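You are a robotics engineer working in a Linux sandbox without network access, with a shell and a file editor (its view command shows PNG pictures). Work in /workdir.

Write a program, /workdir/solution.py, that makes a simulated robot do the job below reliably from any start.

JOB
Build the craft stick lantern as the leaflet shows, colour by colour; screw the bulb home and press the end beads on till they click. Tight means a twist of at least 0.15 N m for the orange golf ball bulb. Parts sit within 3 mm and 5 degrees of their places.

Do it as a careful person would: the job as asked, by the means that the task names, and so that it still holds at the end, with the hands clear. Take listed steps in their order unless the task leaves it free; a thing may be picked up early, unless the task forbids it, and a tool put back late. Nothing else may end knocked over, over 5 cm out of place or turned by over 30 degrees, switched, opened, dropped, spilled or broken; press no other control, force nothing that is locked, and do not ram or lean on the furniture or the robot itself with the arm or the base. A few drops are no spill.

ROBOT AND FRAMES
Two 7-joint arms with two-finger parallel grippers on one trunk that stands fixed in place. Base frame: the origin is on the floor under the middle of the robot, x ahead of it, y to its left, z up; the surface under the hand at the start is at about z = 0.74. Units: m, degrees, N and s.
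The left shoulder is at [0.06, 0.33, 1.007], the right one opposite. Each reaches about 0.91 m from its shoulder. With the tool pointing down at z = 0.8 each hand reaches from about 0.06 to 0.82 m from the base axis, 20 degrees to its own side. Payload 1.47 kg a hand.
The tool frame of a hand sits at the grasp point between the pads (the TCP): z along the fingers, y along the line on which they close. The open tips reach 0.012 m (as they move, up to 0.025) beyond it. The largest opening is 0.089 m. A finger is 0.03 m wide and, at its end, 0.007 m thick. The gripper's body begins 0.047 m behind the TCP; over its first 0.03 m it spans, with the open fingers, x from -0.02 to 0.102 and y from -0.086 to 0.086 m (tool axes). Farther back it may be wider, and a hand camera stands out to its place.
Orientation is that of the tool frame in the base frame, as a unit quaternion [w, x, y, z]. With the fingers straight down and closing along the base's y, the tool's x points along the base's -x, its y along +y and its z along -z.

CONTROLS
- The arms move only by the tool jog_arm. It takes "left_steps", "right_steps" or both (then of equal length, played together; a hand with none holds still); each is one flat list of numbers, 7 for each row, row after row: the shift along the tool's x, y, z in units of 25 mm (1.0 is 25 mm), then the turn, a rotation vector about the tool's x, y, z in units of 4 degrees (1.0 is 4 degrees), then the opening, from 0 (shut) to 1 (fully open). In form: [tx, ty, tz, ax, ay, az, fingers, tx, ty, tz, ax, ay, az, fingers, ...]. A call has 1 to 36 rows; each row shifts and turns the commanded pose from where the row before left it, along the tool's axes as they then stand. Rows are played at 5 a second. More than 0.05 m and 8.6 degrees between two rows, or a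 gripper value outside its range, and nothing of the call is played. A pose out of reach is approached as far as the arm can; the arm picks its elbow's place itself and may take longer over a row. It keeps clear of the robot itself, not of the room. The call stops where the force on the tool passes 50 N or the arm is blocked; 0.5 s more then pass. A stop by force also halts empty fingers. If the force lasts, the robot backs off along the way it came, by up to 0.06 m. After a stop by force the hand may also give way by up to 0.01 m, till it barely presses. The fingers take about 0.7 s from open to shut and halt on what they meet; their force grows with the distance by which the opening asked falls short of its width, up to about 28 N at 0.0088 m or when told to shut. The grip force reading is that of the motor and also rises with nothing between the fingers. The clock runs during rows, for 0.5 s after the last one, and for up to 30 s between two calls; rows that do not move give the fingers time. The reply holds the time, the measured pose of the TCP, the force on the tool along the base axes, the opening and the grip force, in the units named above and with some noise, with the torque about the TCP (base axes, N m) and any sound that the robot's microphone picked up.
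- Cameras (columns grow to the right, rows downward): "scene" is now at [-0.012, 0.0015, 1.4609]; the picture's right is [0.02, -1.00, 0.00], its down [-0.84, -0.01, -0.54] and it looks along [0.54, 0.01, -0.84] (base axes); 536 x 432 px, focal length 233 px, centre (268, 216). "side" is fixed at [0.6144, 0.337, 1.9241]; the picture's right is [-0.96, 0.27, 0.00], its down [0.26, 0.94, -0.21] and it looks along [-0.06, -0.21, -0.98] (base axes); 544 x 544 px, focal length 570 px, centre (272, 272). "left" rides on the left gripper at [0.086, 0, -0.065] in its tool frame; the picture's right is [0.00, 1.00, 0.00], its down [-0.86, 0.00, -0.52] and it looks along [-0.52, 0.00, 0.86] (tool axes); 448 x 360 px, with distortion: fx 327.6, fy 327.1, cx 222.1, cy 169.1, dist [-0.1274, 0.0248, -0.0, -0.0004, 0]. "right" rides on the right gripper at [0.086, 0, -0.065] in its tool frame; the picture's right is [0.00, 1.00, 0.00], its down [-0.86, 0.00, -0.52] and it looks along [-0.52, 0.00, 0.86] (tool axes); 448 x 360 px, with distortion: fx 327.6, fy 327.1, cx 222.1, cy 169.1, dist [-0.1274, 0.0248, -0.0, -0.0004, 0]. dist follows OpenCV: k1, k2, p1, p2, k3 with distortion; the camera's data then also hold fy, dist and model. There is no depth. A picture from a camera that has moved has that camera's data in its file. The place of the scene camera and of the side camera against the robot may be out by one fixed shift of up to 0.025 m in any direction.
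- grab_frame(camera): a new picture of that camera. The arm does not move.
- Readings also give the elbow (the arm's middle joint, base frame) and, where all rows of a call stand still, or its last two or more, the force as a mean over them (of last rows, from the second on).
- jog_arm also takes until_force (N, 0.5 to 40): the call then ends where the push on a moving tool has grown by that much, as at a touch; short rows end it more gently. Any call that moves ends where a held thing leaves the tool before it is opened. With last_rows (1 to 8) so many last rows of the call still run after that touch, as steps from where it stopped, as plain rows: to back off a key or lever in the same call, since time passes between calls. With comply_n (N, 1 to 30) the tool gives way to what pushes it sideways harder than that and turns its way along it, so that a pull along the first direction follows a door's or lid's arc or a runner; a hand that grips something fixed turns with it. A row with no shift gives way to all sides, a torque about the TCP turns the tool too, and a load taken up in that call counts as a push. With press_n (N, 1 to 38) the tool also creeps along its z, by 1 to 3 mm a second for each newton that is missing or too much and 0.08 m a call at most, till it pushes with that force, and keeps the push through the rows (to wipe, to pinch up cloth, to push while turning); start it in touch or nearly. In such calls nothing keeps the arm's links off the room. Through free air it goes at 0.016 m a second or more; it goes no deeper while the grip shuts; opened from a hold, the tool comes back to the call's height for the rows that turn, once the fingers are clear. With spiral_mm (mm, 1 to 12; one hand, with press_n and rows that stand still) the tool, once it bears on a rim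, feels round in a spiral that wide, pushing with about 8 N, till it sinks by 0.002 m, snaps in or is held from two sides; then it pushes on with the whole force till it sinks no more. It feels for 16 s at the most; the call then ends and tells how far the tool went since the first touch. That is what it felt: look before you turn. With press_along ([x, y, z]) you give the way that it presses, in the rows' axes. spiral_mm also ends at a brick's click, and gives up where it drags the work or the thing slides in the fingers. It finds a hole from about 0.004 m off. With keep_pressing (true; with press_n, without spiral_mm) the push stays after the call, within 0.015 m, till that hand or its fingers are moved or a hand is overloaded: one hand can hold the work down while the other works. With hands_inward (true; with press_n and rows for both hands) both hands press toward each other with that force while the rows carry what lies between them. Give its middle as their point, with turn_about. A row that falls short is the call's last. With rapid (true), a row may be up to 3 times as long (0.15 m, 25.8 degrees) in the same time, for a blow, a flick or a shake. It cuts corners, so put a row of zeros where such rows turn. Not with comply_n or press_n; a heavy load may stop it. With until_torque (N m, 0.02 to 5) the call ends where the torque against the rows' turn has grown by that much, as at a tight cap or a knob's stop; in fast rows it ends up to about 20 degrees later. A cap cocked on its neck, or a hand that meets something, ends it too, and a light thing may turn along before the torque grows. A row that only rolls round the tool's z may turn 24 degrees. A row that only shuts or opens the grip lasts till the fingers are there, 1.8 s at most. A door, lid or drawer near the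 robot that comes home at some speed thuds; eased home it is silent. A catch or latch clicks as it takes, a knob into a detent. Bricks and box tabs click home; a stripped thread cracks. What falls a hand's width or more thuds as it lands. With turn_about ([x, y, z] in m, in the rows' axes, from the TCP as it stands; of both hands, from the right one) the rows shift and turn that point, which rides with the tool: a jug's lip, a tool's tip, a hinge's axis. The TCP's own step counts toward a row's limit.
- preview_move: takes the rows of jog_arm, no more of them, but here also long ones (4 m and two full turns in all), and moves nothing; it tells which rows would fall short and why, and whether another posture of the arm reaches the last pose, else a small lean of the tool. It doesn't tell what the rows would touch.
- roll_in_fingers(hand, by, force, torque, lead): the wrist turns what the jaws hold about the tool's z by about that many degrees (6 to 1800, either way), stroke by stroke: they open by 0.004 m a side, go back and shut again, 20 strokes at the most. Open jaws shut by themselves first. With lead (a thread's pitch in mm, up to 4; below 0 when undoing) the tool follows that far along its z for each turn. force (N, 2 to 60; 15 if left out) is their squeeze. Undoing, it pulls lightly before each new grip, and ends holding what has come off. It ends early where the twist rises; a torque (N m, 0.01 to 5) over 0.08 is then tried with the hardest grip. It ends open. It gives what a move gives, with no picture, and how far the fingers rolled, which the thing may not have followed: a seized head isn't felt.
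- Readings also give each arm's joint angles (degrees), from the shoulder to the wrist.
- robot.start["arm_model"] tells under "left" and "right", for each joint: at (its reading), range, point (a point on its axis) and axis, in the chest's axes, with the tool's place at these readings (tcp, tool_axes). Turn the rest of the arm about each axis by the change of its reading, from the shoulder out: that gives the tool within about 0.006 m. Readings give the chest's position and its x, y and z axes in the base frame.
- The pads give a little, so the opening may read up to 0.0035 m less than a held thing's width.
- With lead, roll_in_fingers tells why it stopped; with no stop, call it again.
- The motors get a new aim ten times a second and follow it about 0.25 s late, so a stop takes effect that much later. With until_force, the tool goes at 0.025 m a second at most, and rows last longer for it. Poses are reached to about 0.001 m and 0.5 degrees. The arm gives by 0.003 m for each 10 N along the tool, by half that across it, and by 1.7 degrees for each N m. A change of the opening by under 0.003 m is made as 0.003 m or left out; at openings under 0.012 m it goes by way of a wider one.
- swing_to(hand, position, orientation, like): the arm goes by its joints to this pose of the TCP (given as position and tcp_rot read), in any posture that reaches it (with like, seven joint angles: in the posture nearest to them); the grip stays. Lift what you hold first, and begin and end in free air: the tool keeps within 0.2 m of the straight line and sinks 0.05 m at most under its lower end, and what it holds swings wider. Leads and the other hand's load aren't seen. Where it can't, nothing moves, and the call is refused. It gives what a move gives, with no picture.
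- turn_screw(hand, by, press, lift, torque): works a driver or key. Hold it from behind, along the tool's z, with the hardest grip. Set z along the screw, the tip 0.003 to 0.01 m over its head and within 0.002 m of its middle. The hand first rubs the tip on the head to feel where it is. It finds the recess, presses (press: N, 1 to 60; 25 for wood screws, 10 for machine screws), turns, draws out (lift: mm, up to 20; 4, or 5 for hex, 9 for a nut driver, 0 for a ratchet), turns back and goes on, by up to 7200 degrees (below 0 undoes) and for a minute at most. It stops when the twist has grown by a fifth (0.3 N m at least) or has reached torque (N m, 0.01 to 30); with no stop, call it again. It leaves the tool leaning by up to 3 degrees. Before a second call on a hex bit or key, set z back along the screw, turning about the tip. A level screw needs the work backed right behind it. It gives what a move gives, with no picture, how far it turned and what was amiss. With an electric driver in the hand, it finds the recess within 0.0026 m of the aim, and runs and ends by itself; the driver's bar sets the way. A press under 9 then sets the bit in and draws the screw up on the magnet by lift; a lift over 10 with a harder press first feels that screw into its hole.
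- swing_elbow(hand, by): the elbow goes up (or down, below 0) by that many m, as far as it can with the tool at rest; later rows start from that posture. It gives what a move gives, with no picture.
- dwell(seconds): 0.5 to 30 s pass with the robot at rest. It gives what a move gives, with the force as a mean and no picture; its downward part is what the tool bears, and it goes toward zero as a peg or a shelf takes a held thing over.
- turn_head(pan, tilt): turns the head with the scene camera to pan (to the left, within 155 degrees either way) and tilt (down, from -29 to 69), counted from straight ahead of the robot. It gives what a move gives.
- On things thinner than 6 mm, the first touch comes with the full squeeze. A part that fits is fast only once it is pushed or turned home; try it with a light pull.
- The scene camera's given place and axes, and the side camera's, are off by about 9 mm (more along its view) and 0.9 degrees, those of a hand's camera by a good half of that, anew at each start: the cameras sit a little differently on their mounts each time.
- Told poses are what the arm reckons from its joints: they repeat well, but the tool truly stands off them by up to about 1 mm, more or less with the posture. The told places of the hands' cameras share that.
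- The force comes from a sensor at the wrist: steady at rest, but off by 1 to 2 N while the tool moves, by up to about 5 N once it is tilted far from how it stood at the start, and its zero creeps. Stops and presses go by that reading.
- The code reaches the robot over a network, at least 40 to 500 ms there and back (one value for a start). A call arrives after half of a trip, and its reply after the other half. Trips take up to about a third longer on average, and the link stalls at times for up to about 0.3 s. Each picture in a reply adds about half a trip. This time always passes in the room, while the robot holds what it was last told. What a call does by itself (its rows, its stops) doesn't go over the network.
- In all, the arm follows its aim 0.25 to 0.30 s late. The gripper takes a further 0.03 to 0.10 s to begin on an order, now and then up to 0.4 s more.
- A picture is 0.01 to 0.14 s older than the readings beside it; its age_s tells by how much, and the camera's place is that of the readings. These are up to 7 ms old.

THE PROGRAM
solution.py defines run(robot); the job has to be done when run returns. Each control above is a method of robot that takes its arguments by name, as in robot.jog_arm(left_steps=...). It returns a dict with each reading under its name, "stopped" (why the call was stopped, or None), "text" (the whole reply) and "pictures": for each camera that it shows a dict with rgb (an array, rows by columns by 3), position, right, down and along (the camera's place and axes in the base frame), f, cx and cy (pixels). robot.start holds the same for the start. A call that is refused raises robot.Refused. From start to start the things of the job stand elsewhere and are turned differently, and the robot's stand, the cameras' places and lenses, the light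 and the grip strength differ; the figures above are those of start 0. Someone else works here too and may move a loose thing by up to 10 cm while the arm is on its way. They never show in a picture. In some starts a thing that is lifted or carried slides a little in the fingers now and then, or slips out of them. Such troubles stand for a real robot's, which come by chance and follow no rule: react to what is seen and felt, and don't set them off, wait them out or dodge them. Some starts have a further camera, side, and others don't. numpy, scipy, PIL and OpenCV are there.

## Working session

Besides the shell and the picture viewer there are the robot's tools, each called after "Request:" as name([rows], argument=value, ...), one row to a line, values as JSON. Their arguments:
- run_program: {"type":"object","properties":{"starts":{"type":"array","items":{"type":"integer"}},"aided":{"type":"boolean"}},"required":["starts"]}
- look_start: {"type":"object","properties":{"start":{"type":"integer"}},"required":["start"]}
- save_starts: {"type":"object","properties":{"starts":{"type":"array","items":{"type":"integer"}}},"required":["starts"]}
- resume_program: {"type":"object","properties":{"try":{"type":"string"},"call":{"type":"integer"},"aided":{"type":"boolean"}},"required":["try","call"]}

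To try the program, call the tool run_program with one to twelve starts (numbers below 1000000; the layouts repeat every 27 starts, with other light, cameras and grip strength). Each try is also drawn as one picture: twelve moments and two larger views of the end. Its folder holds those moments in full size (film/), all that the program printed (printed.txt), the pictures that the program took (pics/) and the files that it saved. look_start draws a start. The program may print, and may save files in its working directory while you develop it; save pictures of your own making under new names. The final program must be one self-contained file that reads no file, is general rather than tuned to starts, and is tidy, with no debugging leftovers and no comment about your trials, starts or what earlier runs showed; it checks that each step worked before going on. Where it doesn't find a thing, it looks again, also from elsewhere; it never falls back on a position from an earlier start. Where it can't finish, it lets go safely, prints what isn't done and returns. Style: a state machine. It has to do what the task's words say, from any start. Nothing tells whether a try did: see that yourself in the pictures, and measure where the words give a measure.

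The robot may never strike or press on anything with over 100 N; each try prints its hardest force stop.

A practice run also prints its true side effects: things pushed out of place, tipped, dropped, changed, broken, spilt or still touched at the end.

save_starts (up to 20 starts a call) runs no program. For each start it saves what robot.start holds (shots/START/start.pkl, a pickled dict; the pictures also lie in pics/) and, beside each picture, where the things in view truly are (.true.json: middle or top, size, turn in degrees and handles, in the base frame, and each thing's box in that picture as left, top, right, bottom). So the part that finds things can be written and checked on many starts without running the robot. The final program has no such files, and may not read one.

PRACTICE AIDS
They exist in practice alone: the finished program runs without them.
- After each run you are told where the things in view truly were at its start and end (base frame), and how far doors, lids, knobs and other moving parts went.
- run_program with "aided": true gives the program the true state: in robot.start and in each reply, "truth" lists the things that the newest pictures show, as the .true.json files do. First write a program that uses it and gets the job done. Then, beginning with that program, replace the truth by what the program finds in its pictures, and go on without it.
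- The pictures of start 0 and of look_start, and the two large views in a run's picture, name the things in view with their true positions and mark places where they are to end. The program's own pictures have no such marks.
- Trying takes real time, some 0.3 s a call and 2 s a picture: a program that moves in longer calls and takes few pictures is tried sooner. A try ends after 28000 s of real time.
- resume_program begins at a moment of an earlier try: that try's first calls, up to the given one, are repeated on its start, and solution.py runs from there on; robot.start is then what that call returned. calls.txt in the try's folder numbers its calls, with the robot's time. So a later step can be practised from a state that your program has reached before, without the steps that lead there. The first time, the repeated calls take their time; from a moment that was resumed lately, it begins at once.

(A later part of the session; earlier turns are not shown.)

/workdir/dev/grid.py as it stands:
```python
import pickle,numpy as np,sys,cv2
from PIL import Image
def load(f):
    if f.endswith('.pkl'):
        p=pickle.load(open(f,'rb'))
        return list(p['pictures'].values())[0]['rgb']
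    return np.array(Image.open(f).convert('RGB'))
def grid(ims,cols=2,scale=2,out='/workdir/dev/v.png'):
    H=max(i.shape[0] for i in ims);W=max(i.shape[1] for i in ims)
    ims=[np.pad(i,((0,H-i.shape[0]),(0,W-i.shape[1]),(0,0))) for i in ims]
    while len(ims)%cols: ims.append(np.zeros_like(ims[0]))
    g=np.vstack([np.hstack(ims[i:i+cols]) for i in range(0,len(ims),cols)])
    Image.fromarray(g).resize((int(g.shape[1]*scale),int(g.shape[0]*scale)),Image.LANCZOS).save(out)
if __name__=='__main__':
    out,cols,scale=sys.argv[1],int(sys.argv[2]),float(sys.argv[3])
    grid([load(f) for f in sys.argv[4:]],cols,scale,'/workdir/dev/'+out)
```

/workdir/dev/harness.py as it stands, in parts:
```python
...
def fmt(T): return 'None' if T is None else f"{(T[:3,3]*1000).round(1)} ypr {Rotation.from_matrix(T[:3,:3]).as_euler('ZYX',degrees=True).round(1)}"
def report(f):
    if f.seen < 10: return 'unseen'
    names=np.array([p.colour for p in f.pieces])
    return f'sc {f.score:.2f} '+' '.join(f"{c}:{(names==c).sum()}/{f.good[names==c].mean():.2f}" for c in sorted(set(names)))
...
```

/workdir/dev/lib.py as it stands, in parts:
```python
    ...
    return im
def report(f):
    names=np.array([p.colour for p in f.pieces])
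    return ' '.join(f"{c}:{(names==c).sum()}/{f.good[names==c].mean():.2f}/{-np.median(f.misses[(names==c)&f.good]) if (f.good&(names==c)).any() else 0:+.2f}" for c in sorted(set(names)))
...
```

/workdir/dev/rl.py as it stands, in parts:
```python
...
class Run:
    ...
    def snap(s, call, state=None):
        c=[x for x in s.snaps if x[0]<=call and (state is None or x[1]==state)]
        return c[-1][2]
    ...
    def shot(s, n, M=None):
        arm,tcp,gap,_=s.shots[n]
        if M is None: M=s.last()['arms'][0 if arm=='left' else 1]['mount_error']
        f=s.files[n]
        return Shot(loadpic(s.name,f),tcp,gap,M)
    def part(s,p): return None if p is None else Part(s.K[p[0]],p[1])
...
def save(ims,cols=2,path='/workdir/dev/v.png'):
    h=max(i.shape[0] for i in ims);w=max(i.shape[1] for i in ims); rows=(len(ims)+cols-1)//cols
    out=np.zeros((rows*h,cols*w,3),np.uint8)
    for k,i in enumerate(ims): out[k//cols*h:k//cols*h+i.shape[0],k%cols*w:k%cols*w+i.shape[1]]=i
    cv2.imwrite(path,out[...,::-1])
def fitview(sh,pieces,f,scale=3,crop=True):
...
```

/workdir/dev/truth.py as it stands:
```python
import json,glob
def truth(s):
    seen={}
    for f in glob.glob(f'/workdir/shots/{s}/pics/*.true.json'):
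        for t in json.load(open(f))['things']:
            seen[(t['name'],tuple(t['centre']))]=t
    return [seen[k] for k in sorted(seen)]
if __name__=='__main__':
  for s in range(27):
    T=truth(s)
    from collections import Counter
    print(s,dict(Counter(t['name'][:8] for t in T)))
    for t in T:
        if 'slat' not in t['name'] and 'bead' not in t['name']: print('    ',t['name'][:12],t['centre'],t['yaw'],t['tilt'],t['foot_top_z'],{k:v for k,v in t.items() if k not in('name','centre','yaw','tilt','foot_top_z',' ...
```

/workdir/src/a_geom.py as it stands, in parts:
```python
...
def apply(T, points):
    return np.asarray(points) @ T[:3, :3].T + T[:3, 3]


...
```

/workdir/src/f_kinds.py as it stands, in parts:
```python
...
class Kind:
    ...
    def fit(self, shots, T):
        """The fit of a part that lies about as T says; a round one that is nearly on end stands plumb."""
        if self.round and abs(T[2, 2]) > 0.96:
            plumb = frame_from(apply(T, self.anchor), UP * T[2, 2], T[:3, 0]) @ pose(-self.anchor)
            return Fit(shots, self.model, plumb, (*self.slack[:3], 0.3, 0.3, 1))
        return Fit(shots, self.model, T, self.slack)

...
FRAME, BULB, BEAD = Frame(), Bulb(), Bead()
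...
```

```bash
cd /workdir && cat > dev/tr.sh <<'EOF'
#!/bin/bash
# tr.sh run fromcall tocall
awk -v a=$2 -v b=$3 '/^[0-9]+ /{n=$1} n>=a && n<=b' /workdir/runs/$1/trace.txt | grep -v 'grab_' | sed -E 's/ J\[[^]]*\]//; s/jog_a //' | cut -c1-${4:-210}
EOF
chmod +x dev/tr.sh; dev/tr.sh 017_start1 56 95
```

```text
56 swing  t=125.6 l p[0.5749, -0.2934, 0.9041] z[ 0.36 -0.45 -0.82] F[0.1, 1.5, 1.4] T[-0.1, 0.08, -0.08] g 0.0889
57 left_=1 t=126.5 l p[0.5746, -0.2936, 0.9041] z[ 0.35 -0.45 -0.82] F[-0.2, 1.4, 1.6] T[-0.07, 0.06, -0.06] g 0.0889
59 swing  t=132.6 l p[0.6392, 0.0729, 1.2114] z[ 0.64 -0.29 -0.71] F[0.6, 0.8, 1.5] T[-0.03, 0.21, -0.1] g 0.0889
60 swing  t=137.9 l p[0.43, 0.3503, 1.2999] z[ 0.82  0.   -0.57] F[1.7, 0.1, 1.3] T[-0.01, 0.3, 0.0] g 0.0889
61 swing  t=140.5 r p[0.6175, -0.3775, 0.9117] z[ 0.26  0.21 -0.94] F[0.3, 0.1, -0.2] T[0.01, 0.05, 0.02] g 0.0889
62 right=1 t=141.4 r p[0.6172, -0.3773, 0.9121] z[ 0.26  0.21 -0.94] F[0.3, 0.1, -0.3] T[0.01, 0.03, 0.01] g 0.0889
  part [ 636.  -327.2  749. ] ypr [ 0. -0.  0.] axis [-0. -0.  1.]
== pick bulb call 63 t 141.4 tries 0
  pickplan [ 0.636 -0.327  0.8  ] 0.0 right True [ 0.  0. -1.]
64 swing  t=147.3 r p[0.6359, -0.327, 0.8553] z[ 0. -0. -1.] F[0.2, 0.1, 0.0] T[-0.02, 0.03, 0.0] g 0.0889
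65 right=1 t=148.4 r p[0.6358, -0.3272, 0.8554] z[ 0. -0. -1.] F[0.1, 0.1, 0.2] T[-0.02, 0.02, 0.0] g 0.0567
66 right=1 t=149.4 r p[0.6358, -0.3272, 0.8554] z[ 0. -0. -1.] F[0.1, 0.1, 0.1] T[-0.02, 0.02, 0.0] g 0.0567
68 right=1 t=150.7 r p[0.6365, -0.327, 0.844] z[ 0. -0. -1.] F[0.3, 0.3, 0.0] T[-0.04, 0.06, 0.0] g 0.0567
69 right=8 until=4 t=153.0 r p[0.6362, -0.3271, 0.806] z[ 0. -0. -1.] F[0.4, 0.0, 0.2] T[-0.01, 0.06, 0.0] g 0.0567
70 right=1 t=153.9 r p[0.6362, -0.3272, 0.8062] z[ 0. -0. -1.] F[0.6, 0.1, 0.2] T[-0.02, 0.09, 0.01] g 0.0567
72 right=1 t=156.2 r p[0.6361, -0.3271, 0.8063] z[ 0. -0. -1.] F[0.5, 0.0, 0.1] T[0.01, 0.08, 0.0] g 0.0444
73 right=5 t=157.9 r p[0.6364, -0.327, 0.8568] z[ 0. -0. -1.] F[0.1, 0.2, -0.2] T[-0.04, 0.02, 0.0] g 0.0444
74 right=1 t=158.9 r p[0.6364, -0.3271, 0.8565] z[ 0. -0. -1.] F[0.2, 0.3, 0.0] T[-0.05, 0.03, 0.0] g 0.0444
  held [-0.9 -0.  55.9] ypr [ -0.   -1.4 179.6] world [ 635.7 -327.8  800.6] ypr [45.1  1.5 -0.4] rel [-328.6  143.2   59. ] ypr [-90.9   1.6  -0.4]
== route bulb call 75 t 158.9 tries 0
  choice 0.0 [498.4   2.9 860.2] ypr [  15.9   -1.5 -179.5]
== mount bulb call 75 t 158.9 tries 0
76 swing  t=162.4 r p[0.498, 0.0032, 0.9623] z[ 0.02  0.01 -1.  ] F[0.4, -0.2, -0.2] T[0.03, 0.06, 0.0] g 0.0444
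77 right=3 t=163.7 r p[0.4983, 0.0028, 0.9025] z[ 0.03  0.01 -1.  ] F[0.2, 0.4, -0.1] T[-0.07, 0.03, 0.01] g 0.0444
78 right=1 t=164.6 r p[0.4983, 0.0028, 0.903] z[ 0.02  0.01 -1.  ] F[0.3, 0.4, -0.1] T[-0.06, 0.05, 0.01] g 0.0444
  held [-1.4 -0.  55.9] ypr [ -0.1  -2.  179.6] world [498.2   3.2 847.1] ypr [16.2  0.5 -0.1] rel [  0.2   0.6 105.3] ypr [-119.8    0.5   -0.1]
  base [499.4   3.6 742.2] ypr [136.    0.   -0.1] sc 0.52 brown:209/0.99 china:70/0.86 hole:40/0.90 post:244/0.96 white:70/0.71
80 right=1 t=166.8 r p[0.4984, 0.0033, 0.8926] z[ 0.04  0.01 -1.  ] F[0.1, -0.2, -0.4] T[0.02, 0.01, -0.01] g 0.0444
81 right=1 t=167.7 r p[0.4983, 0.0032, 0.8924] z[ 0.04  0.01 -1.  ] F[0.1, -0.2, -0.3] T[0.02, 0.02, 0.0] g 0.0444
  held [-1.5  0.1 56. ] ypr [ -0.   -2.  179.4] world [498.7   3.5 836.4] ypr [16.2 -0.  -0.3] rel [ 0.4  0.4 94.2] ypr [-119.9    0.1   -0.4]
  base [499.3   3.7 742.1] ypr [136.    0.   -0.1] sc 0.51 brown:406/0.99 china:144/0.87 hole:77/0.86 post:509/0.96 white:142/0.71
83 right=3 t=170.3 r p[0.4985, 0.0027, 0.8833] z[ 0.04  0.02 -1.  ] F[0.2, 0.1, -0.4] T[-0.02, 0.03, 0.0] g 0.0444
84 right=7 until=3 t=172.7 r p[0.4985, 0.0026, 0.8698] z[ 0.03  0.02 -1.  ] F[-0.2, -0.2, -0.6] T[-0.01, 0.08, 0.01] g 0.0444 STOP stopped in row 7 (right hand): the force on the tool changed by as much as was 
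85 right=1 t=173.7 r p[0.4987, 0.0028, 0.8705] z[ 0.03  0.02 -1.  ] F[-0.2, 0.1, -0.2] T[-0.01, 0.04, 0.01] g 0.0444
  held [-0.4  0.  56. ] ypr [ -0.1  -0.9 179.5] world [500.1   4.  814.6] ypr [16.2 -1.3  0.3] rel [-0.4 -0.8 72.4] ypr [-119.9   -1.2    0.3]
!! mount the bulb did not go on
== recover bulb call 86 t 173.7 tries 1
87 right=5 t=176.6 r p[0.4985, 0.0029, 0.919] z[ 0.03  0.02 -1.  ] F[0.0, 0.1, -0.4] T[-0.02, 0.0, -0.01] g 0.0444
88 right=1 t=177.6 r p[0.4986, 0.003, 0.9187] z[ 0.04  0.02 -1.  ] F[0.1, 0.1, -0.5] T[-0.02, 0.02, -0.01] g 0.0444
  held [-1.3  0.2 55.7] ypr [ -0.1  -1.8 179.3] world [499.2   3.7 863. ] ypr [16.2 -0.3  0.1] rel [  0.   -0.1 120.8] ypr [-119.9   -0.2    0. ]
== route bulb call 89 t 177.6 tries 1
  choice 0.0 [498.5   2.9 860. ] ypr [  15.9   -1.9 -179.3]
== mount bulb call 89 t 177.6 tries 1
90 right=1 t=179.4 r p[0.499, 0.003, 0.9039] z[ 0.03  0.02 -1.  ] F[0.2, 0.3, -0.1] T[-0.05, 0.04, -0.01] g 0.0444
91 right=1 t=180.4 r p[0.4988, 0.0029, 0.9037] z[ 0.03  0.02 -1.  ] F[0.1, 0.1, -0.4] T[-0.03, 0.02, 0.0] g 0.0444
  held [-1.6  0.1 55.9] ypr [ -0.1  -2.2 179.4] world [498.7   3.7 847.8] ypr [16.2  0.4  0.3] rel [  0.4   0.3 105.6] ypr [-119.8    0.5    0.3]
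  base [499.2   3.7 742.1] ypr [136.    0.   -0.1] sc 0.53 brown:209/1.00 china:69/0.75 hole:40/0.97 post:246/0.97 white:68/0.68
93 right=1 t=181.7 r p[0.4982, 0.0034, 0.8924] z[ 0.04  0.02 -1.  ] F[0.3, 0.3, 0.1] T[-0.05, 0.04, -0.01] g 0.0444
94 right=1 t=182.6 r p[0.4983, 0.0033, 0.8926] z[ 0.04  0.02 -1.  ] F[0.3, 0.2, -0.1] T[-0.04, 0.05, -0.01] g 0.0444
  held [-1.6  0.1 55.9] ypr [ -0.1  -2.2 179.4] world [498.7   4.1 836.7] ypr [16.2 -0.   0.2] rel [ 0.6 -0.1 94.5] ypr [-119.9    0.1    0.2]
  base [499.3   3.8 742.1] ypr [136.1   0.   -0.1] sc 0.53 brown:408/1.00 china:144/0.83 hole:77/0.94 post:513/0.95 white:141/0.72
```

```bash
cd /workdir && for s in 1 9; do grep -A3 'STOP' runs/017_start$s/trace.txt | grep -E 'STOP|held' | sed -E 's/ J\[[^]]*\]//; s/jog_a //; s/STOP stopped in//; s/\(right hand\).*//; s/world.*rel/rel/' | cut -c1-170 | head -24; done; cat dev/exp4.py | head -40
```

```text
84 right=7 until=3 t=172.7 r p[0.4985, 0.0026, 0.8698] z[ 0.03  0.02 -1.  ] F[-0.2, -0.2, -0.6] T[-0.01, 0.08, 0.01] g 0.0444  row 7 
  held [-0.4  0.  56. ] ypr [ -0.1  -0.9 179.5] rel [-0.4 -0.8 72.4] ypr [-119.9   -1.2    0.3]
98 right=2 until=4 t=187.7 r p[0.4979, 0.0029, 0.8691] z[ 0.04  0.02 -1.  ] F[0.1, 0.1, -0.2] T[0.0, 0.02, 0.0] g 0.0444  row 2 
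  held [-0.7  0.2 56. ] ypr [ -0.1  -1.  179.3] rel [-0.  -0.5 72. ] ypr [-119.8   -1.1    0.1]
112 right=2 until=4 t=204.2 r p[0.4983, 0.0031, 0.8697] z[ 0.04  0.02 -1.  ] F[0.2, -0.1, -0.9] T[0.02, 0.03, -0.01] g 0.0444  row 2 
  held [-1.3  0.3 56. ] ypr [ -0.1  -1.7 179.2] rel [-0.1 -0.5 72.1] ypr [-119.9   -1.    -0.1]
126 right=2 until=4 t=220.4 r p[0.4982, 0.0031, 0.8695] z[ 0.06  0.03 -1.  ] F[0.0, 0.0, -0.3] T[0.0, 0.0, 0.0] g 0.0444  row 2 
  held [-1.7  0.3 55.9] ypr [ -0.   -2.2 179.2] rel [ 0.  -0.6 72. ] ypr [-119.9   -1.2    0.1]
139 right=7 until=3 t=236.8 r p[0.4986, 0.0029, 0.8707] z[ 0.05  0.05 -1.  ] F[0.2, 0.1, -0.1] T[-0.06, 0.06, 0.0] g 0.0444  row 7 
  held [-2.3  0.3 56.2] ypr [ -0.   -2.8 179.3] rel [ 0.3 -0.9 72.9] ypr [-105.2   -1.1    0.4]
152 right=7 until=3 t=251.2 r p[0.499, 0.0035, 0.871] z[ 0.05  0.05 -1.  ] F[0.6, 0.0, -0.3] T[-0.01, 0.09, 0.0] g 0.0444  row 7 
  held [-2.4  0.3 56.2] ypr [ -0.   -2.9 179.3] rel [ 0.5 -1.6 73.2] ypr [-105.2   -1.     0.4]
165 right=7 until=3 t=265.4 r p[0.499, 0.0042, 0.8721] z[ 0.06  0.05 -1.  ] F[0.3, -0.1, -0.1] T[-0.01, 0.06, 0.01] g 0.0444  row 7 
  held [-2.5  0.4 56.1] ypr [ -0.   -3.1 179.2] rel [ 0.8 -1.9 74. ] ypr [-105.2   -1.     0.4]
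178 right=7 until=3 t=279.1 r p[0.4991, 0.0028, 0.8712] z[ 0.06  0.06 -1.  ] F[0.1, 0.1, -0.3] T[-0.04, 0.05, 0.0] g 0.0444  row 7 
  held [-2.7  0.4 56.1] ypr [  0.   -3.4 179.1] rel [-0.7 -1.5 73.3] ypr [-104.7   -1.2    0. ]
192 right=2 until=4 t=294.3 r p[0.4991, 0.003, 0.8706] z[ 0.07  0.05 -1.  ] F[0.3, 0.0, -0.4] T[0.0, 0.04, 0.01] g 0.0444  row 2 
  held [-3.6  0.3 56.2] ypr [  0.   -3.9 179.3] rel [-0.5 -0.2 72.5] ypr [-104.7   -0.4   -0.2]
219 roll_ by=1080 lead=3.6 torqu=0.2 t=372.5 r p[0.4993, 0.0032, 0.8552] z[-0.  0. -1.] F[0.3, 0.3, 0.1] T[-0.04, 0.04, 0.0] g 0.0644 STOP the twist at the wrist rose to 
293 right=7 until=3 t=475.9 r p[0.4508, 0.0386, 0.9157] z[ 0.08  0.12 -0.99] F[0.5, -0.1, -0.3] T[0.01, 0.04, -0.01] g 0.0178  row 6 
  held [ 3.7  0.  31.8] ypr [  0.1  -8.5 178.7] rel [ 59.8  -0.2 142.5] ypr [-89.9   0.3   0.2]
306 right=7 until=3 t=489.9 r p[0.4509, 0.039, 0.9162] z[ 0.09  0.12 -0.99] F[0.4, 0.1, -0.3] T[-0.01, 0.06, 0.01] g 0.0178  row 6 
106 right=7 until=3 t=198.1 r p[0.5447, 0.0857, 0.8761] z[ 0.18 -0.38 -0.91] F[0.5, -0.4, 0.1] T[-0.05, 0.02, -0.01] g 0.0445  row 7 
  held [21.8  0.1 59.1] ypr [  0.   24.2 179.7] rel [ 0.2 -1.2 73.6] ypr [90.   0.4  0.1]
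119 right=7 until=3 t=213.0 r p[0.5444, 0.0857, 0.8759] z[ 0.18 -0.37 -0.91] F[0.7, -0.7, 0.5] T[0.0, 0.0, 0.0] g 0.0445  row 7 
  held [21.6  0.1 59.1] ypr [  0.1  23.8 179.7] rel [ 0.1 -1.1 73.5] ypr [89.8  1.   0. ]
132 right=7 until=3 t=227.0 r p[0.5447, 0.0861, 0.8764] z[ 0.18 -0.37 -0.91] F[0.1, -0.6, 0.0] T[-0.01, 0.01, 0.0] g 0.0445  row 7 
  held [21.3  0.  59.3] ypr [  0.2  23.5 180. ] rel [ 0.6 -0.4 74.1] ypr [89.7  0.7  0. ]
145 right=7 until=3 t=241.5 r p[0.5442, 0.0856, 0.8761] z[ 0.19 -0.36 -0.91] F[0.3, -0.3, -0.1] T[-0.02, 0.04, -0.02] g 0.0445  row 7 
  held [21.   0.  59.4] ypr [  0.3  23.  180. ] rel [ 0.4 -1.1 74. ] ypr [90.1  1.3 -0.1]
158 right=7 until=3 t=255.6 r p[0.545, 0.0855, 0.8753] z[ 0.18 -0.36 -0.91] F[0.3, -0.4, 0.3] T[0.0, 0.05, -0.02] g 0.0445  row 7 
  held [20.9  0.1 59.4] ypr [  0.4  22.7 179.9] rel [ 0.7 -1.5 73.1] ypr [90.1  1.3  0.2]
171 right=7 until=3 t=271.2 r p[0.5445, 0.0856, 0.8759] z[ 0.18 -0.35 -0.92] F[0.8, -0.8, 0.5] T[0.0, 0.02, -0.01] g 0.0445  row 7 
  held [20.4  0.1 59.6] ypr [  0.5  22.1 179.8] rel [ 0.4 -1.2 73.6] ypr [90.   1.3 -0.1]
184 right=7 until=3 t=286.7 r p[0.5449, 0.0856, 0.8762] z[ 0.17 -0.35 -0.92] F[0.3, -0.3, 0.0] T[-0.07, 0.05, -0.02] g 0.0445  row 7 
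  held [19.9 -0.2 60.5] ypr [   0.5   22.2 -179.4] rel [ 0.2 -1.1 73.6] ypr [90.   0.3  0.8]
198 right=2 until=4 t=301.5 r p[0.5449, 0.0851, 0.8756] z[ 0.17 -0.34 -0.92] F[0.7, -0.6, 0.2] T[-0.01, 0.06, -0.02] g 0.0445  row 2 
  held [19.7 -0.1 60.4] ypr [   0.6   21.9 -179.7] rel [ 0.  -1.6 72.8] ypr [89.9  0.6  0.5]
211 right=7 until=3 t=316.6 r p[0.5449, 0.0855, 0.8761] z[ 0.17 -0.33 -0.93] F[0.3, -0.4, 0.4] T[-0.01, 0.04, -0.01] g 0.0445  row 7 
  held [19.6 -0.  60.6] ypr [   0.6   22.  -179.8] rel [ 0.5 -1.1 73. ] ypr [89.8  0.3  0.2]
224 right=7 until=3 t=330.9 r p[0.5449, 0.0857, 0.8763] z[ 0.17 -0.33 -0.93] F[0.4, -0.4, 0.2] T[-0.02, 0.06, -0.02] g 0.0445  row 7 
  held [19.5  0.1 60. ] ypr [  0.7  21.  180. ] rel [ 0.6 -0.3 74. ] ypr [89.8  0.7  0. ]
238 right=2 until=4 t=346.8 r p[0.5449, 0.0845, 0.8749] z[ 0.17 -0.33 -0.93] F[0.9, -1.2, 0.4] T[-0.02, -0.01, 0.01] g 0.0445  row 2 
  held [19.2  0.1 60.2] ypr [   0.8   20.7 -180. ] rel [-0.1 -1.5 72.9] ypr [89.7  1.2  0.1]
252 right=2 until=4 t=362.6 r p[0.5446, 0.0851, 0.8749] z[ 0.16 -0.33 -0.93] F[0.4, -1.2, -0.1] T[0.04, 0.05, -0.01] g 0.0445  row 2 
  held [18.   0.1 61. ] ypr [   0.8   19.8 -179.9] rel [ 0.2 -1.6 72.9] ypr [89.6  1.6  0. ]
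def run(robot):
    robot = Spy(robot)
    a = Arm(robot,'right')
    log=[]
    def goto(a, T):
        q, c = a.kin.solve([T])
        a.swing(T, q[0])
    def snap(name):
        r = robot.grab_frame(camera=a.name)
        log.append(dict(name=name, hand=a.name, pic=r['pictures'][a.name], tool=a.tool, aim=a.aim, gap=a.gap, truth=r.get('truth')))
        pickle.dump(log, open('log.pkl','wb'))
        return [(x['name'][:1],x['centre'],x['yaw'],x['tilt']) for x in r['truth'] if 'base' in x['name'] or 'slat' in x['name'] and x['centre'][2]>0.765]
    def err(T):
        D=inv(T)@a.tool
        return np.concatenate([D[:3,3]*1000, np.degrees(rotvec(D))]).round(1)
    a.opening=0.032
    goto(a, hand_down((0.555,-0.222,0.90), -87))
    a.move(hand_down((0.555,-0.222,0.778), -87), rest=1)
    a.grip(0.0)
    c=np.array([0.4988,0.003,0])
    T=hand_down(c+0.06*np.array([-.7071,-.7071,0])+UP*0.922,-44.7)
    a.move(hand_down((0.555,-0.222,0.96), -87), shift(z=0.035)@T, rest=1)
    for k,(dx,dy) in enumerate(((0,0),(0,1),(0,-1),(1,0),(-1,0),(0,2),(0,-2),(2,0),(-2,0))):
        U=T@shift(dx/1000,dy/1000)
        a.move(shift(z=0.006)@U, U)
        ok=a.move(shift(z=-0.028)@U, step=0.004, until_force=8, rest=2)
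        print(dx,dy,ok,err(U),a.read('contact_force'),a.read('wrist_torque'),snap(f'b{dx}{dy}'))
        a.move(U)
    for k,(dx,dy) in enumerate(((0,3),(3,0),(-2,-2))):
        U=T@shift(dx/1000,dy/1000)
        goto(a,shift(z=0.01)@U); a.move(U)
        ok=a.move(shift(z=-0.028)@U, step=0.004, until_force=2, rest=2)
        print(dx,dy,ok,err(U),snap(f'c{dx}{dy}'))
        if not ok:
            a.move(rest=3, press_n=5, spiral_mm=4)
            print('  spiral',err(U),a.read('contact_force'),a.reply['stopped'],a.reply['text'].split('head pan')[1][-200:],snap(f'd{dx}{dy}'))
        a.move(shift(z=0.925-a.aim[2,3])@a.aim)
```

```bash
cd /workdir && ls runs; cut -c1-220 runs/008_start1/trace.txt | head -24; sed -n '/^def run/,$p' runs/007_start1/solution.py | head -50;  dev/tr.sh 017_start1 200 313 190 | grep -v 'right=1 t'
```

```text
002_start1
004_start0
005_start0
006_start19
007_start12
007_start5
008_start1
009_start1
010_start1
011_start1
011_start3
012_start1
013_start1
014_start1
015_start1
015_start23
015_start26
015_start9
016_start1
016_start9
017_start1
017_start9
1 jog_arm {'left_steps': 1} t=1.4 l p[0.3668, 0.1372, 1.0899] q[0.0, -0.001, 1.0, 0.0] F[-0.3, 0.1, 0.0] T[-0.01, -0.05, 0.0] g 0.0889 0.1 J[61.2, -24.7, -22.6, 118.6, -9.3, 84.4, -138.6]
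2 swing_to {} t=6.5 l p[0.4, 0.4195, 1.0801] q[0.002, 0.706, 0.708, 0.001] F[0.0, -0.1, 0.7] T[0.01, 0.0, 0.0] g 0.0889 0.0 J[-13.7, -24.7, -0.9, 122.3, -0.3, 82.3, 75.7]
3 jog_arm {'right_steps': 2} t=7.7 r p[0.457, -0.6597, 1.0598] q[0.001, 0.0, 1.0, 0.0] F[0.4, 0.2, 0.0] T[-0.03, 0.06, 0.0] g 0.0889 0.1 J[-36.5, 7.3, -3.5, 92.9, 0.5, 79.7, 139.9]
4 swing_to {} t=9.8 r p[0.4001, -0.4198, 1.0797] q[-0.002, 0.708, -0.706, 0.001] F[0.2, 0.0, 0.3] T[0.0, 0.03, 0.0] g 0.0889 0.0 J[-15.2, -24.7, 0.2, 122.4, 0.3, 82.2, 74.8]
5 swing_to {} t=12.2 r p[0.6364, -0.3265, 0.9202] q[-0.001, 1.0, 0.002, -0.001] F[0.4, -0.3, 0.5] T[0.03, 0.05, 0.01] g 0.0889 0.1 J[-0.4, 22.7, 0.9, 95.0, -0.3, 62.5, 0.3]
6 jog_arm {'right_steps': 6} t=14.1 r p[0.6356, -0.3269, 0.799] q[-0.001, 1.0, 0.001, -0.002] F[0.0, 0.0, 0.1] T[-0.02, 0.02, 0.0] g 0.0648 0.0 J[-0.4, 32.0, 0.8, 101.9, -0.4, 46.2, 0.4]
7 grab_frame {'camera': 'right'}
8 jog_arm {'right_steps': 1} t=16.5 r p[0.6357, -0.327, 0.7999] q[-0.001, 1.0, 0.001, -0.001] F[0.3, 0.3, 0.1] T[-0.05, 0.04, 0.0] g 0.0444 16.1 J[-0.4, 31.9, 0.8, 101.9, -0.4, 46.3, 0.4]
9 jog_arm {'right_steps': 22} t=21.7 r p[0.4992, 0.0029, 0.8845] q[-0.001, 1.0, 0.002, -0.001] F[0.3, 0.1, 0.2] T[-0.01, 0.05, 0.0] g 0.0444 15.9 J[24.9, 20.7, 13.7, 104.8, -5.6, 55.2, 40.8]
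10 grab_frame {'camera': 'right'}
11 jog_arm {'right_steps': 12, 'until_force': 4} t=24.6 r p[0.4985, 0.0034, 0.8546] q[-0.001, 1.0, 0.001, -0.001] F[-0.1, 0.0, 0.9] T[-0.01, -0.02, 0.01] g 0.0444 16.4 J[25.2, 23.0, 13.3, 106.6, -6.5, 51.1, 41.4] STOP st
12 grab_frame {'camera': 'right'}
13 roll_in_fingers {'by': 1080, 'lead': 3.6, 'torque': 0.2} t=83.8 r p[0.4993, 0.0032, 0.8488] q[0.002, 0.859, 0.511, -0.006] F[0.1, 0.1, 0.1] T[0.0, 0.02, -0.01] g 0.0644 0.1 J[19.1, 24.8, 20.3, 105.9, -11.0, 51.9, -16.
14 grab_frame {'camera': 'right'}
15 jog_arm {'right_steps': 2} t=85.4 r p[0.4993, 0.0032, 0.8488] q[0.002, 0.859, 0.511, -0.006] F[0.2, 0.1, 0.1] T[-0.02, 0.03, -0.01] g 0.0703 0.0 J[19.1, 24.8, 20.3, 105.9, -11.0, 51.9, -16.9]
16 jog_arm {'right_steps': 9} t=87.9 r p[0.4986, 0.0031, 0.9803] q[0.001, 1.0, 0.002, 0.001] F[0.3, 0.3, 0.3] T[-0.05, 0.04, -0.01] g 0.0703 0.0 J[25.5, 15.5, 13.5, 95.7, -3.9, 69.3, 39.7]
17 grab_frame {'camera': 'right'}
  held [-5.2  0.4 55.6] ypr [  0.   -6.5 179.1] world [499.7   4.5 848.6] ypr [31.4  0.4 -0.3] rel [  0.1  -0.8 106.6] ypr [-104.6    0.5   -0.3]
  base [499.3   4.1 742.3] ypr [136.1  -0.   -0.1] sc 0.49 brown:201/0.93 china:68/0.85 hole:37/0.89 post:280/0.98 white:65/0.68
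  held [-5.2  0.5 55.5] ypr [  0.1  -6.6 178.9] world [499.1   3.3 836. ] ypr [30.9  0.3  0.1] rel [-0.4  0.5 93.7] ypr [-105.2    0.4    0. ]
  base [499.3   4.1 742.2] ypr [136.1  -0.   -0.2] sc 0.50 brown:399/0.94 china:140/0.84 hole:73/0.92 post:589/0.98 white:135/0.70
204 right=3 t=306.3 r p[0.4983, 0.0019, 0.8825] z[ 0.09  0.08 -0.99] F[0.7, 0.0, -0.5] T[0.0, 0.11, 0.01] g 0.0444
205 right=7 until=3 t=308.4 r p[0.4982, 0.0021, 0.8698] z[ 0.09  0.08 -0.99] F[0.1, -0.1, 0.1] T[-0.01, 0.03, 0.01] g 0.0444
206 right=2 until=4 t=309.6 r p[0.4982, 0.0028, 0.861] z[ 0.09  0.08 -0.99] F[-0.5, -0.7, 2.0] T[-0.1, 0.04, 0.02] g 0.0444
  held [-5.7  0.7 55.7] ypr [  0.1  -6.7 178.7] world [498.8   3.7 805. ] ypr [30.9 -0.1 -0. ] rel [ 0.2  0.5 62.9] ypr [-105.2    0.    -0.1]
210 right=5 t=314.3 r p[0.4983, 0.0023, 0.9096] z[ 0.09  0.08 -0.99] F[0.3, 0.0, -0.7] T[0.02, 0.03, 0.01] g 0.0525
== check bulb call 210 t 314.3 tries 9
  base [499.2   3.9 742.2] ypr [136.1  -0.   -0.1] sc 0.47 brown:207/0.94 china:66/0.83 post:286/0.97 white:45/0.53
  seat [-2.  -0.   1.3] ypr [-0.   2.4  0. ]
== screw bulb call 212 t 315.2 tries 9
  base [499.3   4.  742.1] ypr [136.1   0.   -0.1] sc 0.51 brown:194/0.99 china:69/0.81 hole:5/0.40 post:322/0.98 white:52/0.69
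218 right=8 until=4 t=322.6 r p[0.4995, 0.0035, 0.8617] z[-0.  0. -1.] F[0.4, 0.1, -0.2] T[-0.03, 0.06, 0.0] g 0.0616
219 roll_ by=1080 lead=3.6 torqu=0.2 t=372.5 r p[0.4993, 0.0032, 0.8552] z[-0.  0. -1.] F[0.3, 0.3, 0.1] T[-0.04, 0.04, 0.0] g 0.0644 STOP the twist at the wrist rose to the torque asked for
221 right=2 t=375.5 r p[0.4993, 0.0032, 0.8553] z[-0.  0. -1.] F[0.3, 0.0, -0.1] T[-0.02, 0.05, 0.0] g 0.0437
222 right=2 t=376.6 r p[0.4993, 0.0032, 0.8553] z[-0. -0. -1.] F[0.8, -0.3, -0.1] T[0.0, 0.11, 0.27] g 0.0437
  twist 0.27
224 right=5 t=379.5 r p[0.4993, 0.0028, 0.9055] z[-0. -0. -1.] F[0.4, 0.3, -0.6] T[-0.06, 0.07, 0.0] g 0.0623
== done bulb call 224 t 379.5 tries 9
== choose green slat call 224 t 379.5 tries 0
  pickplan [ 0.555 -0.22   0.762] 1.6 right True [ 0.02  0.01 -1.  ]
  pickplan [ 0.482 -0.244  0.758] 2.2 right True [-0.05  0.12 -0.99]
  pickplan [0.592 0.35  0.762] 2.2 left True [ 0.  0. -1.]
  pickplan [0.549 0.346 0.762] 2.3 left True [ 0.02  0.01 -1.  ]
== inspect green slat call 224 t 379.5 tries 0
227 swing  t=385.4 r p[0.5548, -0.1803, 0.942] z[ 0.   -0.52 -0.86] F[-0.1, 0.6, -0.3] T[-0.1, -0.03, -0.04] g 0.0703
228 right=2 t=386.6 r p[0.5542, -0.1798, 0.9122] z[-0.   -0.52 -0.86] F[-0.6, 0.7, 0.1] T[-0.08, -0.09, 0.0] g 0.0703
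231 swing  t=390.8 r p[0.5178, -0.2751, 0.9042] z[ 0.14  0.11 -0.98] F[0.2, 0.2, -0.1] T[-0.02, 0.04, 0.0] g 0.0703
  part [ 555.3 -221.1  749.8] ypr [93.1 -0.1  0.7] axis [ 0.01 -0.    1.  ]
== pick green slat call 233 t 391.7 tries 0
  pickplan [ 0.555 -0.221  0.764] 1.5 right True [-0.01  0.   -1.  ]
234 swing  t=395.9 r p[0.5554, -0.2156, 0.8279] z[-0.01  0.01 -1.  ] F[0.4, 0.4, 0.0] T[-0.06, 0.06, -0.01] g 0.0703
239 right=8 until=4 t=402.6 r p[0.5558, -0.2152, 0.7773] z[-0.01  0.01 -1.  ] F[0.1, 0.2, 0.0] T[-0.04, 0.02, 0.0] g 0.0304
243 right=5 t=406.8 r p[0.5561, -0.2157, 0.8277] z[-0.01  0.01 -1.  ] F[0.1, 0.4, 0.0] T[-0.06, 0.01, 0.0] g 0.0178
  held [ 6.8  0.2 26.7] ypr [ -0.    0.7 177.6] world [ 555.7 -222.2  800.7] ypr [-87.   -0.2  -3.3] rel [-197.6  123.7   58.8] ypr [136.9  -0.3  -3.4]
== route green slat call 245 t 407.7 tries 0
  choice 1.1 [538.6 -43.  852.4] ypr [  46.1    0.6 -177.6]
== mount green slat call 245 t 407.7 tries 0
246 right=4 t=410.4 r p[0.5557, -0.2158, 0.9279] z[-0.02  0.   -1.  ] F[0.2, 0.4, -0.4] T[-0.06, 0.04, -0.01] g 0.0178
247 swing  t=412.4 r p[0.5385, -0.1066, 0.9338] z[-0.02  0.01 -1.  ] F[0.3, 0.3, -0.2] T[-0.05, 0.04, -0.01] g 0.0178
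248 swing  t=414.4 r p[0.4948, -0.0008, 0.9386] z[-0.04  0.03 -1.  ] F[0.4, 0.2, -0.4] T[-0.03, 0.06, 0.0] g 0.0178
  held [ 6.9  0.1 26.5] ypr [  0.2   0.8 177.8] world [499.4   4.4 912. ] ypr [45.8 -0.2  0.6] rel [  0.2  -0.6 169.9] ypr [-90.3  -0.1   0.6]
  base [499.5   4.1 741.9] ypr [136.1  -0.   -0.2] sc 0.55 brown:154/0.99 china:18/0.94 orange:24/0.83 post:325/0.99 white:3/1.00
251 right=4 t=417.3 r p[0.5384, -0.0429, 0.9268] z[-0.03  0.02 -1.  ] F[0.1, 0.2, -0.4] T[-0.03, 0.02, 0.0] g 0.0175
  held [ 6.9  0.  26.4] ypr [  0.2   0.9 178.2] world [542.7 -37.9 900.8] ypr [46.3 -0.3  0.3] rel [-60.3  -0.2 158.9] ypr [-89.8  -0.2   0.3]
  base [499.5   3.9 741.8] ypr [136.1   0.   -0.1] sc 0.51 brown:242/1.00 china:78/0.95 hole:18/0.83 orange:122/0.84 post:465/0.97 white:53/0.62
254 right=3 t=419.9 r p[0.5386, -0.0431, 0.9184] z[-0.03  0.02 -1.  ] F[0.5, 0.1, -0.2] T[-0.02, 0.08, 0.0] g 0.0175
255 right=7 until=3 t=422.0 r p[0.5388, -0.0435, 0.9047] z[-0.03  0.02 -1.  ] F[0.7, 0.0, -0.1] T[0.0, 0.03, -0.03] g 0.0175
256 right=11 until=4 t=424.9 r p[0.539, -0.0432, 0.8507] z[-0.03  0.02 -1.  ] F[0.0, 0.3, -0.1] T[-0.04, 0.02, -0.01] g 0.0178
  held [ 6.8 -0.1 26.8] ypr [  0.2   0.5 178.7] world [542.8 -37.6 824.2] ypr [46.2  0.1  0.8] rel [-60.1  -0.3  82.3] ypr [-89.9   0.2   0.8]
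260 right=8 t=429.6 r p[0.5383, -0.0439, 0.9425] z[-0.03  0.01 -1.  ] F[0.3, 0.2, -0.1] T[-0.04, 0.05, 0.0] g 0.0255
== check green slat call 260 t 429.6 tries 0
  base [499.4   3.9 741.8] ypr [136.1  -0.   -0. ] sc 0.49 brown:161/0.99 china:64/0.97 hole:13/1.00 orange:90/0.93 post:201/0.95 white:44/0.66
  seat [0.2 0.  0.5] ypr [-0.4 -0.1  0. ]
== done green slat call 262 t 430.6 tries 0
== choose green slat call 262 t 430.6 tries 0
  pickplan [ 0.482 -0.244  0.76 ] 1.9 right True [-0.04  0.13 -0.99]
  pickplan [0.592 0.35  0.762] 2.2 left True [ 0.  0. -1.]
  pickplan [0.549 0.346 0.762] 2.3 left True [ 0.02  0.01 -1.  ]
== inspect green slat call 262 t 430.6 tries 0
264 swing  t=436.7 r p[0.4942, -0.2376, 0.9138] z[ 0.16  0.11 -0.98] F[0.4, 0.0, -0.4] T[0.01, 0.05, 0.01] g 0.07
267 swing  t=441.8 r p[0.5029, -0.3103, 0.8997] z[ 0.09  0.27 -0.96] F[0.6, -0.2, 0.0] T[0.02, 0.09, 0.03] g 0.07
  part [ 482.9 -244.1  745.3] ypr [129.5   3.5  -3.2] axis [-0.08  0.01  1.  ]
== pick green slat call 269 t 442.7 tries 0
  pickplan [ 0.482 -0.244  0.759] 1.9 right True [-0.03  0.12 -0.99]
270 swing  t=446.8 r p[0.4967, -0.2815, 0.863] z[ 0.02  0.19 -0.98] F[0.7, -0.2, -0.3] T[0.03, 0.11, 0.02] g 0.07
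271 swing  t=449.2 r p[0.4859, -0.2512, 0.8268] z[-0.03  0.12 -0.99] F[0.6, 0.2, -0.1] T[-0.03, 0.09, 0.01] g 0.07
276 right=8 until=4 t=455.0 r p[0.4854, -0.2513, 0.7773] z[-0.03  0.12 -0.99] F[0.5, -0.2, -0.1] T[0.02, 0.07, 0.02] g 0.0301
280 right=5 t=459.2 r p[0.4857, -0.251, 0.8276] z[-0.03  0.12 -0.99] F[0.3, 0.2, -0.4] T[-0.02, 0.04, 0.01] g 0.0178
  held [ 3.9  0.  31.4] ypr [  0.   -8.2 178.6] world [ 482.4 -244.2  797. ] ypr [129.4   1.7  -4.7] rel [-159.9  190.4   55.4] ypr [-6.6  1.7 -4.6]
== route green slat call 282 t 460.2 tries 0
  choice 1.1 [450.9  39.  854.5] ypr [  45.9   -8.2 -178.6]
== mount green slat call 282 t 460.2 tries 0
283 right=2 t=462.6 r p[0.4262, -0.2626, 0.8276] z[-0.03  0.12 -0.99] F[0.7, 0.3, -0.4] T[-0.04, 0.11, 0.02] g 0.0178
284 swing  t=464.7 r p[0.4491, -0.1566, 0.8953] z[ 0.02  0.11 -0.99] F[0.3, -0.1, -0.3] T[0.02, 0.04, 0.0] g 0.0178
285 swing  t=466.8 r p[0.4315, -0.0491, 0.973] z[ 0.08  0.12 -0.99] F[0.3, 0.1, -0.5] T[0.0, 0.05, 0.02] g 0.0178
286 right=5 t=468.5 r p[0.4941, -0.0023, 0.9421] z[ 0.08  0.12 -0.99] F[0.5, -0.1, -0.5] T[0.04, 0.06, 0.02] g 0.0178
  held [ 3.8  0.  31.6] ypr [  0.   -8.2 178.6] world [499.    3.7 911.3] ypr [46.3  0.1  0.1] rel [  0.2   0.2 169.5] ypr [-89.7   0.1   0.1]
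  base [499.1   3.7 742.1] ypr [136.1   0.   -0.1] sc 0.49 brown:203/0.96 china:27/1.00 foot:4/0.00 green:137/0.91 orange:35/1.00 post:275/0.96
289 right=4 t=471.3 r p[0.4507, 0.0389, 0.9316] z[ 0.08  0.12 -0.99] F[0.5, -0.1, -0.3] T[0.02, 0.06, 0.02] g 0.0178
  held [ 3.8  0.  31.8] ypr [  0.   -8.3 178.6] world [456.   45.2 900.9] ypr [46.3  0.1  0.1] rel [ 59.8  -0.4 158.7] ypr [-89.8   0.2   0.1]
  base [499.3   3.7 742.3] ypr [136.1   0.   -0.1] sc 0.48 brown:344/0.93 china:90/0.83 foot:14/0.50 green:255/0.76 hole:10/0.60 orange:128/0.97 post:410/0.97 white:42/0.88
292 right=3 t=474.0 r p[0.4508, 0.0389, 0.9225] z[ 0.08  0.12 -0.99] F[0.1, 0.0, -0.2] T[0.0, 0.02, 0.01] g 0.0178
293 right=7 until=3 t=475.9 r p[0.4508, 0.0386, 0.9157] z[ 0.08  0.12 -0.99] F[0.5, -0.1, -0.3] T[0.01, 0.04, -0.01] g 0.0178 STOP stopped in row 6 (right hand): the force on the tool change
  held [ 3.7  0.  31.8] ypr [  0.1  -8.5 178.7] world [456.   45.1 884.7] ypr [46.2  0.2  0.2] rel [ 59.8  -0.2 142.5] ypr [-89.9   0.3   0.2]
!! mount the green slat did not go on
== recover green slat call 295 t 476.8 tries 1
296 right=5 t=479.0 r p[0.4507, 0.0384, 0.9588] z[ 0.08  0.12 -0.99] F[0.2, 0.1, -0.5] T[0.0, 0.03, 0.0] g 0.0178
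  held [ 3.9  0.  31.8] ypr [  0.1  -8.  178.8] world [455.9  45.  927.5] ypr [46.2 -0.3  0.3] rel [ 59.8  -0.2 185.2] ypr [-89.9  -0.2   0.3]
== route green slat call 298 t 479.9 tries 1
  choice 1.1 [450.9  39.1 855.7] ypr [  46.    -8.  -178.8]
== mount green slat call 298 t 479.9 tries 1
299 right=4 t=482.4 r p[0.4945, -0.003, 0.944] z[ 0.08  0.11 -0.99] F[0.3, 0.3, -0.3] T[-0.03, 0.04, 0.01] g 0.0178
  held [ 3.8 -0.  31.7] ypr [  0.1  -8.  178.9] world [499.4   3.4 912.9] ypr [46.2  0.1  0.1] rel [ -0.4  -0.4 170.6] ypr [-90.    0.3   0.1]
  base [499.1   3.8 742.1] ypr [136.1   0.   -0.1] sc 0.51 brown:204/1.00 china:26/1.00 foot:3/0.33 green:134/0.91 orange:34/0.97 post:271/0.96
302 right=4 t=485.3 r p[0.4509, 0.0391, 0.9326] z[ 0.08  0.11 -0.99] F[0.4, 0.0, -0.5] T[0.02, 0.06, 0.01] g 0.0178
  held [ 3.8 -0.  31.8] ypr [  0.1  -8.3 179. ] world [455.9  45.4 901.6] ypr [46.2  0.4  0.2] rel [ 60.   -0.4 159.5] ypr [-90.    0.5   0.2]
  base [499.3   3.8 742.2] ypr [136.2   0.   -0.1] sc 0.50 brown:342/0.94 china:88/0.82 foot:14/0.57 green:253/0.77 hole:12/0.58 orange:126/0.94 post:409/0.97 white:41/0.80
305 right=3 t=487.9 r p[0.4507, 0.0391, 0.9238] z[ 0.09  0.12 -0.99] F[0.3, 0.3, -0.5] T[-0.03, 0.04, 0.01] g 0.0178
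306 right=7 until=3 t=489.9 r p[0.4509, 0.039, 0.9162] z[ 0.09  0.12 -0.99] F[0.4, 0.1, -0.3] T[-0.01, 0.06, 0.01] g 0.0178 STOP stopped in row 6 (right hand): the force on the tool changed 
307 right=3 press=5 spira=3 t=502.6 r p[0.4507, 0.0389, 0.8361] z[ 0.09  0.12 -0.99] F[0.1, 0.0, -0.5] T[0.01, 0.0, 0.01] g 0.0178
  held [ 3.7 -0.1 31.9] ypr [  0.2  -9.2 179.2] world [455.9  45.5 805.2] ypr [46.1  0.6  0.4] rel [60.1 -0.2 63. ] ypr [-90.1   0.7   0.4]
311 right=8 t=508.2 r p[0.4508, 0.0393, 0.9279] z[ 0.09  0.12 -0.99] F[0.2, 0.0, -0.3] T[0.0, 0.03, 0.0] g 0.0259
== check green slat call 311 t 508.2 tries 1
  base [499.1   4.  742.2] ypr [136.1  -0.   -0.1] sc 0.47 brown:216/0.91 china:64/0.80 foot:10/0.80 green:119/0.58 hole:11/0.82 orange:95/0.96 post:189/0.98 white:44/0.86
  seat [ 0.1 -0.1 -1. ] ypr [0.5 1.  0.1]
== done green slat call 313 t 509.2 tries 1sed: can't read runs/007_start1/solution.py: No such file or directory
```

```bash
cd /workdir/dev && ./tr.sh 017_start9 45 72 170 | grep -E '^(==|!!|  )'; cat > t19.py <<'EOF'
from rl import *
print({t['foot_top_z'][0] for s in range(27) for t in truth(s) if 'base' in t['name']})
r=Run('017_start9'); c=[x for x in r.snaps if x[1]=='pick'][0][0]; p=r.part(r.snap(c,'pick')['part']); ims=[]
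ns=[n for n in sorted(r.shots) if n>45][:6]; print(c,ns)
for n in ns:
    sh=r.shot(n); f=BULB.fit([sh],p.pose); print(n,report(f),fmt(f.pose),(apply(f.pose,BULB.anchor)-p.middle)*1000); ims.append(fitview(sh,BULB.model,f,2))
save(ims,3)
EOF
python t19.py
```

```text
  pickplan [0.866 0.161 0.759] inf None None False
  pickplan [0.866 0.161 0.759] inf None None False
  base [545.5  82.9 739.9] ypr [26.3 -0.   0. ] ['[ -1.7  -2.6 -10.1] ypr [-0.   0.7 -0.1]', '[ -4.6  -6.3 -11.4] ypr [ 0.6  0.3 -0.3]'] [('bul', 0.3), ('bea', -1.0)] 18
== choose bulb call 52 t 86.7 tries 0
== inspect bulb call 52 t 86.7 tries 0
  part [ 623.  -282.9  760.3] ypr [-94.   77.9 -10.6] axis [ 0.12 -0.97  0.21]
== pick bulb call 64 t 136.0 tries 0
  pickplan [ 0.629 -0.333  0.771] 1.9 right True [-0.09  0.74 -0.67]
!! pick the bulb is not where it was
== recover bulb call 70 t 147.4 tries 1
{0.74}
64 [48, 52, 56, 59, 64, 70]Traceback (most recent call last):
  File "/workdir/dev/t19.py", line 6, in <module>
    sh=r.shot(n); f=BULB.fit([sh],p.pose); print(n,report(f),fmt(f.pose),(apply(f.pose,BULB.anchor)-p.middle)*1000); ims.append(fitview(sh,BULB.model,f,2))
                                                   ~~~~~~^^^
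  File "/workdir/dev/lib.py", line 25, in report
    names=np.array([p.colour for p in f.pieces])
                                      ^^^^^^^^
AttributeError: 'Fit' object has no attribute 'pieces'
```

```bash
cd /workdir/dev && sed -i "s/^def report(f):/def report(f):\n    if f.seen<10: return 'unseen'/" lib.py && sed -i 's/if n>45/if n>53/' t19.py && python t19.py;  ./tr.sh 017_start9 52 72 170
```

```text
{0.74}
64 [56, 59, 64, 70, 74, 77]
56 metal:29/0.76/-0.76 orange:73/1.00/+0.02 [ 624.8 -283.1  755.8] ypr [-92.17  75.35  -7.66] [ 0.7736  0.2114 -2.2016]
59 black:22/0.36/+0.69 metal:37/0.95/-0.13 orange:59/0.97/-0.03 [ 621.7 -285.2  757.1] ypr [-92.92  76.81  -9.75] [-1.1193 -2.1171 -2.1669]
64 metal:20/0.95/-0.29 orange:68/0.81/-0.00 [ 621.2 -282.   757.7] ypr [-92.8   76.54 -10.26] [-1.0504  1.2245 -1.4324]
70 metal:35/0.74/-0.51 orange:99/0.98/+0.01 [ 623.1 -282.7  752.9] ypr [-91.49  74.17  -7.24] [-0.6967  0.9098 -4.0155]
74 metal:31/0.52/-0.34 orange:85/1.00/-0.03 [ 622.7 -282.9  753.4] ypr [-91.77  74.98  -7.94] [-0.6829  0.6171 -4.3076]
77 metal:28/0.68/-0.60 orange:73/1.00/-0.01 [ 623.  -282.7  752.7] ypr [-92.1   75.41  -8.14] [-0.4851  0.6911 -5.3372]
  pickplan [0.866 0.161 0.759] inf None None False
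  pickplan [0.866 0.161 0.759] inf None None False
  base [545.5  82.9 739.9] ypr [26.3 -0.   0. ] ['[ -1.7  -2.6 -10.1] ypr [-0.   0.7 -0.1]', '[ -4.6  -6.3 -11.4] ypr [ 0.6  0.3 -0.3]'] [('bul', 0.3), ('bea', -1.0)] 18
== choose bulb call 52 t 86.7 tries 0
== inspect bulb call 52 t 86.7 tries 0
53 swing  t=115.0 l p[0.5876, -0.2916, 0.9115] z[ 0.29 -0.51 -0.81] F[0.9, 0.5, -0.2] T[-0.05, 0.12, -0.07] g 0.0888
54 left_=2 t=116.2 l p[0.5871, -0.2914, 0.8806] z[ 0.29 -0.52 -0.81] F[1.0, 0.4, -0.2] T[-0.05, 0.14, -0.11] g 0.0888
55 left_=1 t=117.1 l p[0.587, -0.2915, 0.8811] z[ 0.29 -0.52 -0.81] F[0.8, 0.2, -0.3] T[-0.03, 0.12, -0.1] g 0.0888
57 swing  t=122.0 l p[0.632, -0.2492, 0.8634] z[ 0.19 -0.69 -0.7 ] F[1.2, 0.4, 0.2] T[-0.01, 0.17, -0.18] g 0.0888
58 left_=1 t=122.9 l p[0.6319, -0.2495, 0.8636] z[ 0.19 -0.69 -0.7 ] F[1.1, 0.3, 0.2] T[-0.01, 0.16, -0.17] g 0.0888
60 swing  t=127.8 l p[0.6487, 0.0588, 1.1919] z[ 0.58 -0.43 -0.69] F[1.0, 0.5, -0.2] T[-0.02, 0.14, -0.11] g 0.0888
61 swing  t=132.2 l p[0.4301, 0.3503, 1.3] z[ 0.82  0.   -0.58] F[0.9, 0.5, 0.1] T[0.0, 0.14, -0.03] g 0.0888
62 swing  t=135.1 r p[0.638, -0.3872, 0.8825] z[ 0.08  0.27 -0.96] F[0.0, 0.3, 0.2] T[-0.03, -0.01, 0.0] g 0.0888
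63 right=1 t=136.0 r p[0.6376, -0.3865, 0.8824] z[ 0.08  0.27 -0.96] F[-0.1, 0.1, 0.1] T[-0.01, -0.01, 0.0] g 0.0888
  part [ 623.  -282.9  760.3] ypr [-94.   77.9 -10.6] axis [ 0.12 -0.97  0.21]
== pick bulb call 64 t 136.0 tries 0
  pickplan [ 0.629 -0.333  0.771] 1.9 right True [-0.09  0.74 -0.67]
65 swing  t=141.8 r p[0.6312, -0.3642, 0.8591] z[-0.04  0.51 -0.86] F[-0.2, 0.1, 0.3] T[-0.03, -0.02, -0.01] g 0.0888
66 swing  t=144.1 r p[0.63, -0.3409, 0.8582] z[-0.09  0.74 -0.67] F[-0.6, 0.2, 0.3] T[-0.06, -0.06, -0.06] g 0.0888
67 right=2 t=145.2 r p[0.6302, -0.3415, 0.8286] z[-0.09  0.74 -0.67] F[-0.4, -0.1, -0.1] T[0.02, -0.03, -0.04] g 0.0888
68 right=1 t=146.5 r p[0.6299, -0.3416, 0.8284] z[-0.09  0.74 -0.67] F[-0.3, 0.0, 0.4] T[-0.04, -0.04, -0.03] g 0.0568
69 right=1 t=147.4 r p[0.6299, -0.3416, 0.8284] z[-0.09  0.74 -0.67] F[-0.2, -0.1, 0.2] T[-0.01, -0.02, -0.02] g 0.0568
!! pick the bulb is not where it was
== recover bulb call 70 t 147.4 tries 1
71 right=4 t=149.3 r p[0.6303, -0.3415, 0.8589] z[-0.09  0.74 -0.67] F[0.0, -0.2, 0.1] T[0.01, 0.01, -0.01] g 0.0568
72 right=1 t=150.4 r p[0.6304, -0.3415, 0.8588] z[-0.09  0.74 -0.67] F[-0.3, 0.0, 0.1] T[-0.01, -0.03, -0.05] g 0.0699
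```

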